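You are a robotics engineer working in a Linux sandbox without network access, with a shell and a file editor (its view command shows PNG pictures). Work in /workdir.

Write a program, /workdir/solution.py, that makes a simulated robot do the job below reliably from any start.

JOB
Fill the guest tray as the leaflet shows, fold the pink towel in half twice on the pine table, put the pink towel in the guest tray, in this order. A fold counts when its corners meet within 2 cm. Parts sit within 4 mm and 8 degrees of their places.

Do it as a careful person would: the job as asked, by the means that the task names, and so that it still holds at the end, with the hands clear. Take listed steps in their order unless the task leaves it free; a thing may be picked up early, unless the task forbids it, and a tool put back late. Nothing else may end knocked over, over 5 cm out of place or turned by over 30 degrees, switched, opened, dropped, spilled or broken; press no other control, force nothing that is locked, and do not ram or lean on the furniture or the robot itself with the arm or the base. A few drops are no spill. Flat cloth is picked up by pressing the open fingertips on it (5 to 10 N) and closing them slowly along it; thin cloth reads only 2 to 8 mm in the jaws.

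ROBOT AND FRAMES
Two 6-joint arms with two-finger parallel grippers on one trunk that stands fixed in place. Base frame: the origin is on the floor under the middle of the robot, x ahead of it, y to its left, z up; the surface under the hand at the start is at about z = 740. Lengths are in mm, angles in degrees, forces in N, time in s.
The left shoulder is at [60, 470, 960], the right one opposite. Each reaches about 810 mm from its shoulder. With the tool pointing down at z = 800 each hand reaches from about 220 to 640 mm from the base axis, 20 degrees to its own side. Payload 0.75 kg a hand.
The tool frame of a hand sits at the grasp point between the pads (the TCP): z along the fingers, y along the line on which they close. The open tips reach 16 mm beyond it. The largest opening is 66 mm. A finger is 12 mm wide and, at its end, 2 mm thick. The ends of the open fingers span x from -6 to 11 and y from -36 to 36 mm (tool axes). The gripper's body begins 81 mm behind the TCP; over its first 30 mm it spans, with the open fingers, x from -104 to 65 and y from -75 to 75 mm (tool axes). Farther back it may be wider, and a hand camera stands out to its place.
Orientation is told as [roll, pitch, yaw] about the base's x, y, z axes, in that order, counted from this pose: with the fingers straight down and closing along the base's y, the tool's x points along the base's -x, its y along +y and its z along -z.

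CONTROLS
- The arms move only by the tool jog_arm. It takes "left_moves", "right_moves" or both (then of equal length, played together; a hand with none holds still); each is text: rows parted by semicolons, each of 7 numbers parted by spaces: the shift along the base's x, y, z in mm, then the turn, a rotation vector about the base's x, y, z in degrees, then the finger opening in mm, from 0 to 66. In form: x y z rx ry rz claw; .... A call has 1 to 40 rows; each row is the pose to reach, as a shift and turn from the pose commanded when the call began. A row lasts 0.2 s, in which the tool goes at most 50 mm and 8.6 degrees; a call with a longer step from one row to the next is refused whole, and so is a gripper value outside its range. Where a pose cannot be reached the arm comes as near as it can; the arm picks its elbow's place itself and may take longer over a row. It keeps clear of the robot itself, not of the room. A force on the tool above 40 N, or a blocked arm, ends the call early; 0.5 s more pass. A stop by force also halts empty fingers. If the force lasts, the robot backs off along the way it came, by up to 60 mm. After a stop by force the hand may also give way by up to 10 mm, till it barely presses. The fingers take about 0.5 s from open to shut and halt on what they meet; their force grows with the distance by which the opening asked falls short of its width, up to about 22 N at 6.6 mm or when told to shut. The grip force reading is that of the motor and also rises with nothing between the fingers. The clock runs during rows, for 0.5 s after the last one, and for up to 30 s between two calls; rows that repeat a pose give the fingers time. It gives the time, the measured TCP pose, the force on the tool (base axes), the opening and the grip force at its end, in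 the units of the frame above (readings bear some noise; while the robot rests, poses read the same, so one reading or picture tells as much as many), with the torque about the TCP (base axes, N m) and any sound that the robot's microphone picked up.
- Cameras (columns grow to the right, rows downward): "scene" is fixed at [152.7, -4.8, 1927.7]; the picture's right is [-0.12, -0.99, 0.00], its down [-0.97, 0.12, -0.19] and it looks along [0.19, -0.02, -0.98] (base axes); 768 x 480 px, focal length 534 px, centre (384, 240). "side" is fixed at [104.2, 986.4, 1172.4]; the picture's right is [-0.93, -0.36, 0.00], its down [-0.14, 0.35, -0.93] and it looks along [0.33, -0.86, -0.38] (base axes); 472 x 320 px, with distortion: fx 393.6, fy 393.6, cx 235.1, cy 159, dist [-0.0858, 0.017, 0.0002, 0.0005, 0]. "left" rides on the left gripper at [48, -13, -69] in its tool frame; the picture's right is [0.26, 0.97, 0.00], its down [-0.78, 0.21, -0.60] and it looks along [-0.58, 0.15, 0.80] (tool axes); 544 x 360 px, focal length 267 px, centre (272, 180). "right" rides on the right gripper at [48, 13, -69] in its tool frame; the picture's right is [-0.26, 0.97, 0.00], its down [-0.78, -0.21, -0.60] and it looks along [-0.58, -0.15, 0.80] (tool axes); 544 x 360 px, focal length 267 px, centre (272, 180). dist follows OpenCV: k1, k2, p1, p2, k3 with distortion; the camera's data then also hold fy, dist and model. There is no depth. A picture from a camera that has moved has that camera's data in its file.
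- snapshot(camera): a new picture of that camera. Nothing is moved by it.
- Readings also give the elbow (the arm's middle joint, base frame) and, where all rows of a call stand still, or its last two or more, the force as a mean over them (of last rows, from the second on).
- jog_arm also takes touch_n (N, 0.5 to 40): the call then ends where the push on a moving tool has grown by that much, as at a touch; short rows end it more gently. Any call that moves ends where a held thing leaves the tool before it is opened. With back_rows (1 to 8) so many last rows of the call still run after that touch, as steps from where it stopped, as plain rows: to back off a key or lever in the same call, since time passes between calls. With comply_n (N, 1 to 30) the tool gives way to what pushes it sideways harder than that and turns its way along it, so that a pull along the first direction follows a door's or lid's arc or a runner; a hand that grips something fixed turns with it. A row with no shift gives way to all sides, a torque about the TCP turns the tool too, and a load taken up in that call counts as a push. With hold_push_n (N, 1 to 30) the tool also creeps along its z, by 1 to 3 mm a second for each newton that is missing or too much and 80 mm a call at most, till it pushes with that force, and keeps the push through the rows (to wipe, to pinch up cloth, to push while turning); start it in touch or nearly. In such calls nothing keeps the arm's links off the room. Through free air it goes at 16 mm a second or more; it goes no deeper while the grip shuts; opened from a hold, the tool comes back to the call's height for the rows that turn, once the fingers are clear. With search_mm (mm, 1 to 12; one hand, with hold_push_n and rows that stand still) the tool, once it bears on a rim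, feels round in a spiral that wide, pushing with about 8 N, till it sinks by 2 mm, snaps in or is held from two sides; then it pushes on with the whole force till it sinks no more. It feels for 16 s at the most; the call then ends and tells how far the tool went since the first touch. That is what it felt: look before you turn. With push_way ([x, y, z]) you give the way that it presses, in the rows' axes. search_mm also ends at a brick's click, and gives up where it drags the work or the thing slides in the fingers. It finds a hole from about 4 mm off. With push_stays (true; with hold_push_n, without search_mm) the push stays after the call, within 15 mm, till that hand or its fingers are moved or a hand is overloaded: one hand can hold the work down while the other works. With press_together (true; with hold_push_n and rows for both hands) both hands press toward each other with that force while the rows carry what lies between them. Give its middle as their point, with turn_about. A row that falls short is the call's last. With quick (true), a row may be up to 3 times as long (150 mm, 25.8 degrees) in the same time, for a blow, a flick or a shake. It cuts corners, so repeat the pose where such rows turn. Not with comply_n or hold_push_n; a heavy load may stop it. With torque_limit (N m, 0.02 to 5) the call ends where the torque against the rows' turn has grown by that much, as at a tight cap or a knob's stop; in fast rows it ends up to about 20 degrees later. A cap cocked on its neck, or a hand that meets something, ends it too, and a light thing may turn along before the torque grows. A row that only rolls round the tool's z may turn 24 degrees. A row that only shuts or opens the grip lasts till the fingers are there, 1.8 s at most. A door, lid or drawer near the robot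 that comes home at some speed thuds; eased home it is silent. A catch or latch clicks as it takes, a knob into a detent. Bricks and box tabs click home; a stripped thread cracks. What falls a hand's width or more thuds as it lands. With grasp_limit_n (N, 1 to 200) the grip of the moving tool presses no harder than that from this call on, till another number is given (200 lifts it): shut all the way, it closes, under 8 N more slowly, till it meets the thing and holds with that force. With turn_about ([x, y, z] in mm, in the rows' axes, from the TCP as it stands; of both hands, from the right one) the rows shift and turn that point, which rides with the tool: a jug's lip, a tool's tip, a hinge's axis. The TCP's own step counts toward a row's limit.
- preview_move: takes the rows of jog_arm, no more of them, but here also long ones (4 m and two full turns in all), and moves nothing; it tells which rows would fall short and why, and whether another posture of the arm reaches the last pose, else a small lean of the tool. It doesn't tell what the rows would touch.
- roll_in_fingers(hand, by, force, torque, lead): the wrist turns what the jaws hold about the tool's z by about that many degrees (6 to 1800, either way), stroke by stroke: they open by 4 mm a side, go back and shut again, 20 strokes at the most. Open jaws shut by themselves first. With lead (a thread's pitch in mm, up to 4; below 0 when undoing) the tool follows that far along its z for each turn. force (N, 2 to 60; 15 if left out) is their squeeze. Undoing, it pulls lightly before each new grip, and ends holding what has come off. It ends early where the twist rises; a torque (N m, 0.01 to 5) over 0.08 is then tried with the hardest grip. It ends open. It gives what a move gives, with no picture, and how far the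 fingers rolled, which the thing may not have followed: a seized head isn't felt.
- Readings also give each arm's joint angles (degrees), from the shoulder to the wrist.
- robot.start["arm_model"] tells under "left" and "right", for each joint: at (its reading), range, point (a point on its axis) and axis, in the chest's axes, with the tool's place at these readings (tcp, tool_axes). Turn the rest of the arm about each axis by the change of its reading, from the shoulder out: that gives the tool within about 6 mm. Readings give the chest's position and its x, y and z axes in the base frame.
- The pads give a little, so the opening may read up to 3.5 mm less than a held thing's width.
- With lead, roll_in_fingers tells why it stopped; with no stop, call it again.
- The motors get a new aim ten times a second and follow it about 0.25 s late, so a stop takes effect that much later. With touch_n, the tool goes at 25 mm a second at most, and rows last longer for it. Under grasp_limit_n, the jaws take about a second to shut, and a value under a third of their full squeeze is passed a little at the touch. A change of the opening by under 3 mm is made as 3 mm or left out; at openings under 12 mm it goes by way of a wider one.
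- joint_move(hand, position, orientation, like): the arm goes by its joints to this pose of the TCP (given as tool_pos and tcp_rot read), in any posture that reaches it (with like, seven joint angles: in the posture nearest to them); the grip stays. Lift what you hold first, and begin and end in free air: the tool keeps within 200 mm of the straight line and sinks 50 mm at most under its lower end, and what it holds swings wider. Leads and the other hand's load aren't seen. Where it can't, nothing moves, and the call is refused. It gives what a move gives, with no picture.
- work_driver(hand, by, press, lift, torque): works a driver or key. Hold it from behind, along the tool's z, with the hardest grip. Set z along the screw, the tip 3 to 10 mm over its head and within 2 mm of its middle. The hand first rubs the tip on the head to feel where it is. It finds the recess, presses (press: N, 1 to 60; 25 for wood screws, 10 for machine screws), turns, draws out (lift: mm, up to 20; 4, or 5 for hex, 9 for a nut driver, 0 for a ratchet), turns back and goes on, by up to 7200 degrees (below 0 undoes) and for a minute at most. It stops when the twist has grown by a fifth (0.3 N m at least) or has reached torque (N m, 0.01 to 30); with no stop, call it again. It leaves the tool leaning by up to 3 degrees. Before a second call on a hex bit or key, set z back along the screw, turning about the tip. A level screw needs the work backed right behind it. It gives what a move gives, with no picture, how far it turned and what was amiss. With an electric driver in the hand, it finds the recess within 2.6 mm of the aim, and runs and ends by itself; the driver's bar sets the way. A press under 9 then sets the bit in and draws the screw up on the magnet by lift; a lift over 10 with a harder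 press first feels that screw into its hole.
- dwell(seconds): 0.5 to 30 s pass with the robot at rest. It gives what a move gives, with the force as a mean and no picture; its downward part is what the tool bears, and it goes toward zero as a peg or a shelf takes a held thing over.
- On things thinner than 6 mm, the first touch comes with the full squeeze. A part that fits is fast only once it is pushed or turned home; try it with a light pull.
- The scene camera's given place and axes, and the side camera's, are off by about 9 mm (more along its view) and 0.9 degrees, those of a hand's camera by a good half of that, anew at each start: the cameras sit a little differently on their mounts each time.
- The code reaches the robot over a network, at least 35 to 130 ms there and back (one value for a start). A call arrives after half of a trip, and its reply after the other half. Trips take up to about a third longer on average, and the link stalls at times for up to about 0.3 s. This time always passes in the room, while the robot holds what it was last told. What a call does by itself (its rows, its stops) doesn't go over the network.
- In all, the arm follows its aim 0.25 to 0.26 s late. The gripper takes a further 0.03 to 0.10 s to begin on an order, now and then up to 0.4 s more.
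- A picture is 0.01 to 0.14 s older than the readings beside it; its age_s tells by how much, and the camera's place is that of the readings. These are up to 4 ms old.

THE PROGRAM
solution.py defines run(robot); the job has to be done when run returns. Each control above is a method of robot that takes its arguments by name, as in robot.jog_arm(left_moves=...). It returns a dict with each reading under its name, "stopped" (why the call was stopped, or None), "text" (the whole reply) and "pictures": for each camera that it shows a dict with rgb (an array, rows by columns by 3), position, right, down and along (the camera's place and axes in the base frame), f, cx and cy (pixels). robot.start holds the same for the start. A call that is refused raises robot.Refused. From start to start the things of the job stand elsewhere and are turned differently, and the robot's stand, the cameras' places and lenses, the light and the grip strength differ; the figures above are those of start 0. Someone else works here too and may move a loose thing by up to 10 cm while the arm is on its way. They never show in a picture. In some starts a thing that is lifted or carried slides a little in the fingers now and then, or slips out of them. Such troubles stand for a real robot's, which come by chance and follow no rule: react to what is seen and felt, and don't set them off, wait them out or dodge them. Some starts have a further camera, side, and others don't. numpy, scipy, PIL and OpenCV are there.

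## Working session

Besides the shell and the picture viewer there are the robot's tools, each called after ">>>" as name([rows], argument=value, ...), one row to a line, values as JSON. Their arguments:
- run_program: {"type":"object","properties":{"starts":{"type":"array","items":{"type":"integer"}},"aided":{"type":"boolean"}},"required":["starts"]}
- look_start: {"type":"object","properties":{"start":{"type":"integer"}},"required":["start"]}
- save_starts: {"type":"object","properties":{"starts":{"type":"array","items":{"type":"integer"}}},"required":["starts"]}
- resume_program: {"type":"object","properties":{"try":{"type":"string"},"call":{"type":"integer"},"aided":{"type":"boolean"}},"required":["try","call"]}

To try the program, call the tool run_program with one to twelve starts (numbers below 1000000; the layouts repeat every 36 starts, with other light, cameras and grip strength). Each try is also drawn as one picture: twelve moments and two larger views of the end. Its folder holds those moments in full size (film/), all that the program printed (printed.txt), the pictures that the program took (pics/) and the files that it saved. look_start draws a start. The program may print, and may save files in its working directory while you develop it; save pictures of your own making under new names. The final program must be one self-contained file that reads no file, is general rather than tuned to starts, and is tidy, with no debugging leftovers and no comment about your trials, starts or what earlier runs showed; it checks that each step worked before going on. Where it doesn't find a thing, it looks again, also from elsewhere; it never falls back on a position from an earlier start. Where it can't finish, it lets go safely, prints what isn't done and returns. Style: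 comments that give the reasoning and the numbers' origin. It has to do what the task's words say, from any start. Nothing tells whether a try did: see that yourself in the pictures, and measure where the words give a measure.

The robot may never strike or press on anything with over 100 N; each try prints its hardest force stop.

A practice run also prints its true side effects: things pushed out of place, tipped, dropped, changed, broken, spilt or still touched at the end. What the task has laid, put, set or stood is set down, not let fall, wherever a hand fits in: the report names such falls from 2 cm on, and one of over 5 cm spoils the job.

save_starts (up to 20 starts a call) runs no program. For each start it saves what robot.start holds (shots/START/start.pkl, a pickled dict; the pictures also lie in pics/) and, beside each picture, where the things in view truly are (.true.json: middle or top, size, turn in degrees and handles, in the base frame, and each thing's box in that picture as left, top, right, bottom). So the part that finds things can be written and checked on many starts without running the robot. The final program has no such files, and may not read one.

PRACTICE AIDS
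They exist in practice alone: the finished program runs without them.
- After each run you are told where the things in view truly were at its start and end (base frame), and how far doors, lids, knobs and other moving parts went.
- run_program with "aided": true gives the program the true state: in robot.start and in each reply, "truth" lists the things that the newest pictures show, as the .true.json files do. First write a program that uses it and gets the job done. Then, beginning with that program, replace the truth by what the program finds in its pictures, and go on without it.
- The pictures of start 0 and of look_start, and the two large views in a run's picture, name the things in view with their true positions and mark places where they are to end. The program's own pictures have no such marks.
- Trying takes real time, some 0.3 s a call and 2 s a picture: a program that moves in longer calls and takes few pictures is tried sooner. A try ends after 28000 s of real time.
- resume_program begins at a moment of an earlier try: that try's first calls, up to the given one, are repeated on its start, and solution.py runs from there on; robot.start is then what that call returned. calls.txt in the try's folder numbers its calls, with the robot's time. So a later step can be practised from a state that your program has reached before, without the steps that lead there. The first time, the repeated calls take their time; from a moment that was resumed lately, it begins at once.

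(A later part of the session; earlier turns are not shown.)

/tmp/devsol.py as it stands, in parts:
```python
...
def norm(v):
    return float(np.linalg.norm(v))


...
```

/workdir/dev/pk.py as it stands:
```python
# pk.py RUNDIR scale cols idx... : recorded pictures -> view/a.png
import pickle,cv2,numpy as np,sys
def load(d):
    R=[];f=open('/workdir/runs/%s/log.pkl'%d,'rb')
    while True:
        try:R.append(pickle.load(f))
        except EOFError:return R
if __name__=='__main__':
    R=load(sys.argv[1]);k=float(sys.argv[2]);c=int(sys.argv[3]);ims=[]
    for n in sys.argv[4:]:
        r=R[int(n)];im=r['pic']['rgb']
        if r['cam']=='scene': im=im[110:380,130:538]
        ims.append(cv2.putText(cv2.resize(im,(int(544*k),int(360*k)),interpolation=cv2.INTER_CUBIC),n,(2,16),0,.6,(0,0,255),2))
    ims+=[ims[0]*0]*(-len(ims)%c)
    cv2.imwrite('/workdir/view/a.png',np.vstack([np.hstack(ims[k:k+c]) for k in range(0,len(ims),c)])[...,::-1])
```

View /workdir/view/a.png

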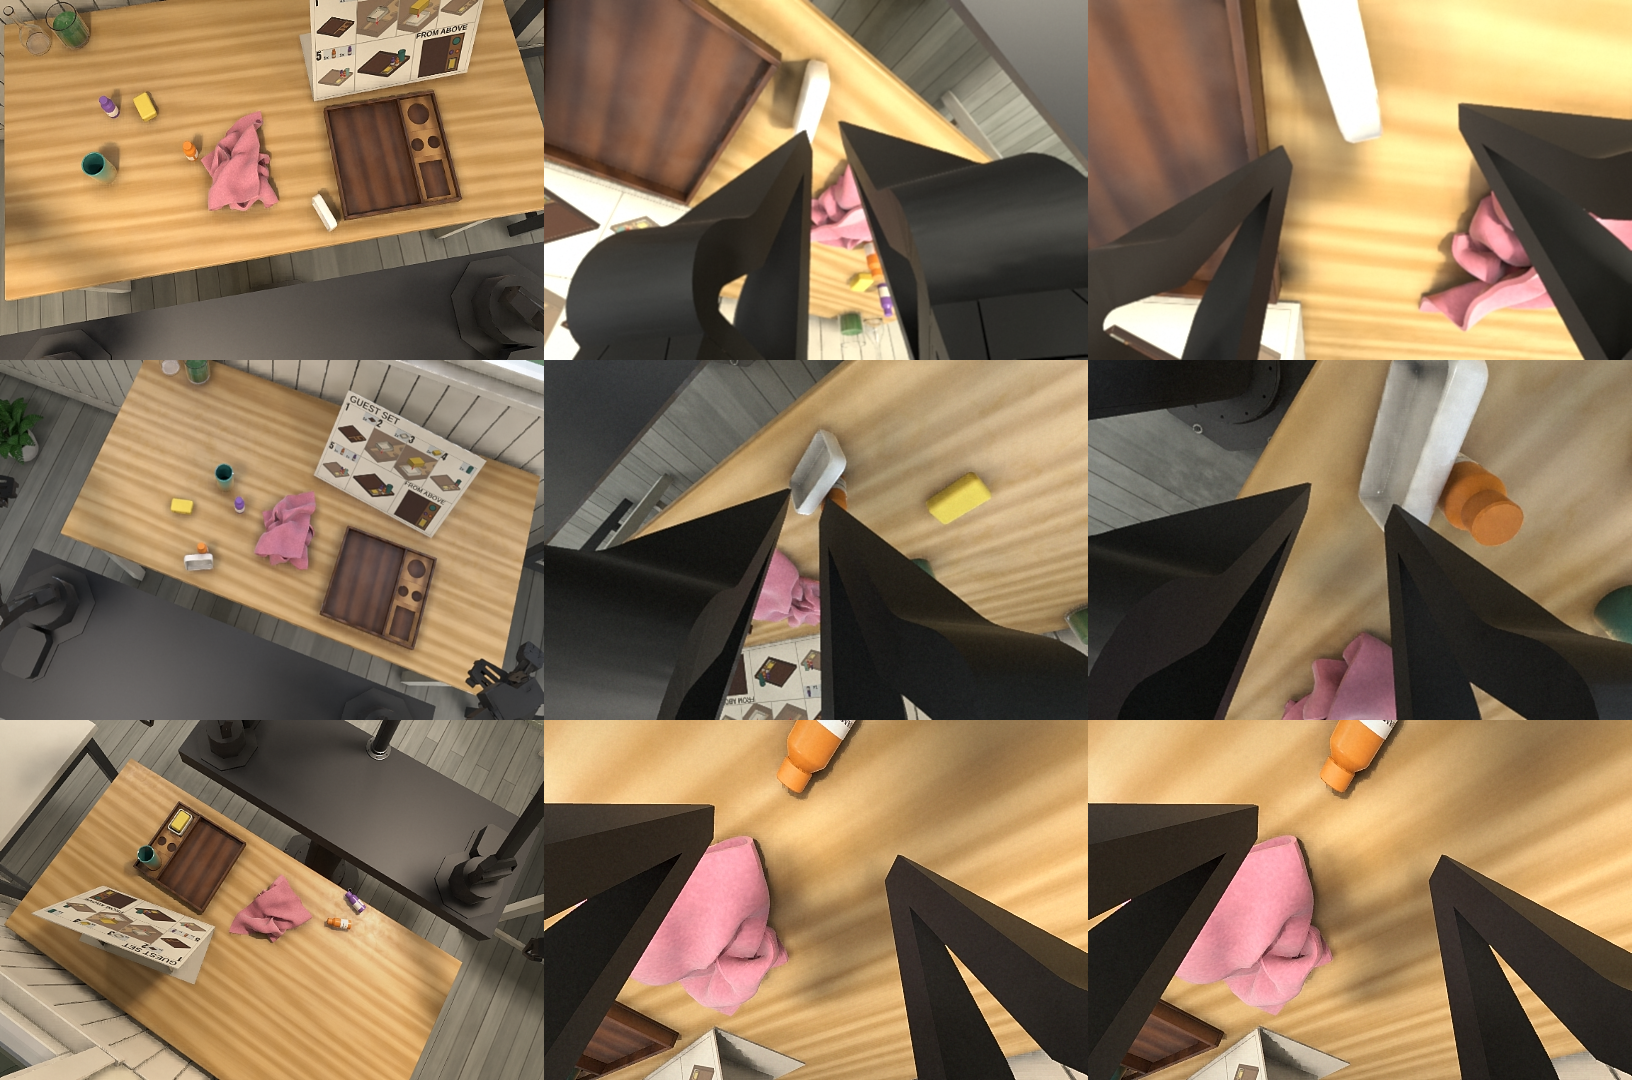

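```bash
cd /workdir; grep -E "PLAN|FAILED|STOP|hold" runs/084_start109/log.txt | cut -c1-170 | head -30; python3 - <<'E'
import pickle,numpy as np
C=pickle.load(open('runs/084_start109/calls.pkl','rb'))
last={}
for i,(n,k,r) in enumerate(C[:140]):
    s=''
    for t in r.get('truth') or []:
        if 'top' in t or t['name'] in('pink towel','leaflet'): continue
        c=np.array(t['centre'])
        if t['name'] in last and np.linalg.norm(c-last[t['name']])>4: s+=' %s->%s t%s'%(t['name'],np.int32(c).tolist(),t.get('tilt'))
        last[t['name']]=c
    if i>18 and i<75: print(i,n,r.get('time'),r.get('left_tool_pos'),r.get('left_width'),s)
E
```

```text
PLAN soap dish left tilt 16 w 56 spot [308.  32. 740.] 
   hold 55.1 [ 0.6 -0.1  0. ] [0.3 0.3 0.4]
   hold 55.1 [0. 0. 0.] [0.1 0.2 0.1]
PLAN soap dish right tilt 8 w 56 spot None 
   hold 55.1 [-0.4 -0.2 -0. ] [-0.1 -0.2 -0. ]
   hold 55.1 [-0.1  0.   0. ] [ 0.   0.1 -0. ]
   hold 55.1 [-0.  0.  0.] [-0.1  0.1 -0. ]
   hold 55.1 [-0.  0.  0.] [-0.  0.  0.]
PLAN guest soap left tilt 8 w 40 spot [316.  80. 740.] 
   hold 39.2 [0.  0.2 0.1] [0.1 0.4 0.2]
   hold 39.2 [ 0.  -0.   0.1] [-0.1 -0.2 -0. ]
PLAN guest soap right tilt 16 w 40 spot None 
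   hold 39.2 [-0.3  0.   0.1] [ 0.1  0.6 -0.2]
   hold 39.2 [0.  0.1 0.1] [0.2 0.2 0.1]
   hold 39.2 [-0.  0.  0.] [ 0.1 -0.   0. ]
   hold 39.2 [-0. -0. -0.] [-0.  -0.1 -0. ]
PLAN tumbler left tilt 32 w 56 spot [308.  40. 740.] 
   hold 54.0 [1.2 1.5 0.9] [-0.5 -1.9  1.3]
   hold 54.0 [-0.2  0.2 -0. ] [ 0.1 -0.5  0. ]
PLAN tumbler right tilt 8 w 56 spot None 
   hold 54.4 [0.4 0.4 0.2] [-0.2 -0.3  0.2]
   hold 54.4 [ 0.2  0.4 -0. ] [-0.1 -0.3  0.2]
   hold 54.4 [0.1 0.2 0. ] [ 0.  -0.2  0. ]
   hold 54.4 [0.  0.1 0. ] [-0.  -0.1 -0.1]
PLAN guest shampoo left tilt 0 w 30 spot [308.  80. 740.] 
FAILED the guest shampoo is not where it was
PLAN guest shampoo left tilt 0 w 30 spot [308.  80. 740.] 
FAILED the guest shampoo is not where it was
PLAN guest shampoo left tilt 0 w 30 spot [308.  80. 740.] 
FAILED the guest shampoo is not where it was
19 snapshot None None None 
20 jog_arm 28.5 [245.0, 622.6, 1018.2] 65.9 
21 snapshot None None None 
22 jog_arm 34.5 [340.4, 410.4, 839.6] 65.9 
23 snapshot None None None 
24 jog_arm 36.2 [336.4, 398.8, 786.7] 65.9 
25 snapshot None None None 
26 jog_arm 37.3 [337.2, 400.3, 768.0] 65.9 
27 jog_arm 39.5 [335.9, 401.1, 766.8] 55.1 
28 jog_arm 40.4 [335.5, 401.2, 781.6] 55.1  soap dish->[329, 394, 765] t0
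29 snapshot None None None 
30 jog_arm 42.2 [338.1, 399.3, 814.1] 55.1  soap dish->[332, 393, 797] t0
31 jog_arm 43.4 [335.6, 397.8, 845.4] 55.1  soap dish->[329, 393, 828] t0
32 jog_arm 44.8 [329.8, 357.5, 844.7] 55.1  soap dish->[323, 355, 827] t0
33 jog_arm 46.1 [327.1, 321.1, 844.5] 55.1  soap dish->[321, 321, 827] t0
34 jog_arm 47.5 [321.6, 284.5, 844.2] 55.1  soap dish->[317, 287, 827] t0
35 jog_arm 48.9 [317.8, 248.1, 844.4] 55.1  soap dish->[315, 252, 827] t1
36 jog_arm 50.3 [314.8, 211.0, 842.1] 55.1  soap dish->[314, 216, 825] t0 guest lotion->[275, 184, 767] t70 guest shampoo->[359, 200, 782] t18
37 jog_arm 51.6 [310.1, 175.2, 841.1] 55.1  soap dish->[312, 180, 825] t0 guest lotion->[277, 190, 755] t90 guest shampoo->[368, 178, 755] t90
38 jog_arm 53.0 [307.7, 141.1, 840.2] 55.1  soap dish->[312, 145, 825] t1
39 jog_arm 54.5 [305.0, 106.2, 838.5] 55.1  soap dish->[312, 108, 824] t1
40 jog_arm 55.8 [303.9, 67.8, 838.7] 55.1  soap dish->[312, 67, 824] t1
41 jog_arm 57.2 [302.0, 32.3, 835.8] 55.1  soap dish->[310, 29, 821] t1
42 jog_arm 58.4 [301.7, 31.7, 806.8] 55.1  soap dish->[310, 28, 792] t1
43 jog_arm 59.6 [302.0, 34.4, 774.5] 55.1  soap dish->[310, 31, 759] t1
44 snapshot None None None 
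45 jog_arm 61.0 [303.9, 33.2, 765.1] 55.1  soap dish->[312, 29, 750] t0
46 jog_arm 62.0 [303.4, 34.0, 764.5] 65.9 
47 jog_arm 63.4 [303.8, 32.0, 803.8] 65.9 
48 snapshot None None None 
49 jog_arm 69.8 [242.4, 622.4, 1019.6] 65.9 
50 snapshot None None None 
51 jog_arm 77.8 [243.0, 623.3, 1020.9] 65.9 
52 snapshot None None None 
53 jog_arm 79.5 [243.1, 623.4, 1021.0] 65.9 
54 snapshot None None None 
55 jog_arm 81.3 [243.1, 623.5, 1021.1] 65.9 
56 jog_arm 82.8 [243.2, 623.5, 1021.2] 65.9 
57 jog_arm 83.8 [243.2, 623.6, 1021.2] 65.9 
58 jog_arm 85.9 [243.2, 623.6, 1021.2] 65.9 
59 jog_arm 86.8 [243.2, 623.6, 1021.3] 65.9  soap dish->[312, 31, 765] t0
60 snapshot None None None 
61 jog_arm 89.0 [243.3, 623.7, 1021.3] 65.9  soap dish->[313, 32, 797] t0
62 jog_arm 90.2 [243.3, 623.7, 1021.3] 65.9  soap dish->[312, 32, 828] t0
63 jog_arm 91.6 [243.3, 623.7, 1021.3] 65.9  soap dish->[317, -11, 828] t0
64 jog_arm 93.0 [243.3, 623.7, 1021.3] 65.9  soap dish->[323, -54, 829] t0
65 jog_arm 94.3 [243.3, 623.7, 1021.3] 65.9  soap dish->[329, -99, 828] t0
66 jog_arm 95.7 [243.3, 623.7, 1021.2] 65.9  soap dish->[331, -143, 830] t1
67 jog_arm 97.1 [243.3, 623.7, 1021.2] 65.9  soap dish->[337, -185, 828] t0
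68 jog_arm 98.4 [243.3, 623.7, 1021.2] 65.9  soap dish->[339, -228, 830] t0
69 jog_arm 99.9 [243.3, 623.7, 1021.2] 65.9  soap dish->[344, -273, 830] t0
70 jog_arm 101.3 [243.3, 623.7, 1021.2] 65.9  soap dish->[348, -313, 829] t0
71 jog_arm 102.7 [243.3, 623.7, 1021.2] 65.9  soap dish->[352, -356, 829] t0
72 jog_arm 104.0 [243.3, 623.7, 1021.1] 65.9  soap dish->[357, -397, 830] t0
73 jog_arm 105.4 [243.3, 623.8, 1021.1] 65.9  soap dish->[360, -438, 830] t1
74 jog_arm 106.8 [243.3, 623.8, 1021.1] 65.9  soap dish->[367, -478, 829] t1
```

```bash
cd /workdir; head -75 runs/084_start109/log.txt | grep -v -E "fit (guest tray|tumbler|guest soap|soap dish|fingers)" | cut -c1-150; python3 dev/pk.py 084_start109 1.0 2 0 11 12 13
```

```text
LOOK 0 scene t=5.7 call 4
   fit guest shampoo False 14/28/28 chi 0.8 sd 0.49 
LOOK 1 left t=10.9 call 6
LOOK 2 right t=10.9 call 7
LOOK 3 left t=15.2 call 9
LOOK 4 right t=15.2 call 10
LOOK 5 left t=18.3 call 12
LOOK 6 right t=18.3 call 13
LOOK 7 left t=21.9 call 15
LOOK 8 right t=21.9 call 16
LOOK 9 left t=25.1 call 18
LOOK 10 right t=25.1 call 19
LOOK 11 scene t=28.5 call 21
   fit guest shampoo False 11/25/25 chi 0.1 sd 0.53 
   fit guest shampoo False 12/28/28 chi 1.2 sd 0.48 
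PLAN soap dish left tilt 16 w 56 spot [308.  32. 740.] 
LOOK 12 left t=34.5 call 23
LOOK 13 left t=36.2 call 25
LOOK 14 left t=40.4 call 29
   hold 55.1 [ 0.6 -0.1  0. ] [0.3 0.3 0.4]
LOOK 15 left t=59.6 call 44
   hold 55.1 [0. 0. 0.] [0.1 0.2 0.1]
LOOK 16 left t=63.4 call 48
LOOK 17 scene t=69.8 call 50
   fit guest shampoo True 21/25/25 chi 0.4 sd 0.41 err [ 13.6 -11.3  24.5] tilt 0.0/90
PLAN soap dish right tilt 8 w 56 spot None 
LOOK 18 right t=77.8 call 52
LOOK 19 right t=79.5 call 54
LOOK 20 right t=86.8 call 60
   hold 55.1 [-0.4 -0.2 -0. ] [-0.1 -0.2 -0. ]
LOOK 21 right t=108.0 call 76
   hold 55.1 [-0.1  0.   0. ] [ 0.   0.1 -0. ]
LOOK 22 right t=109.7 call 78
```

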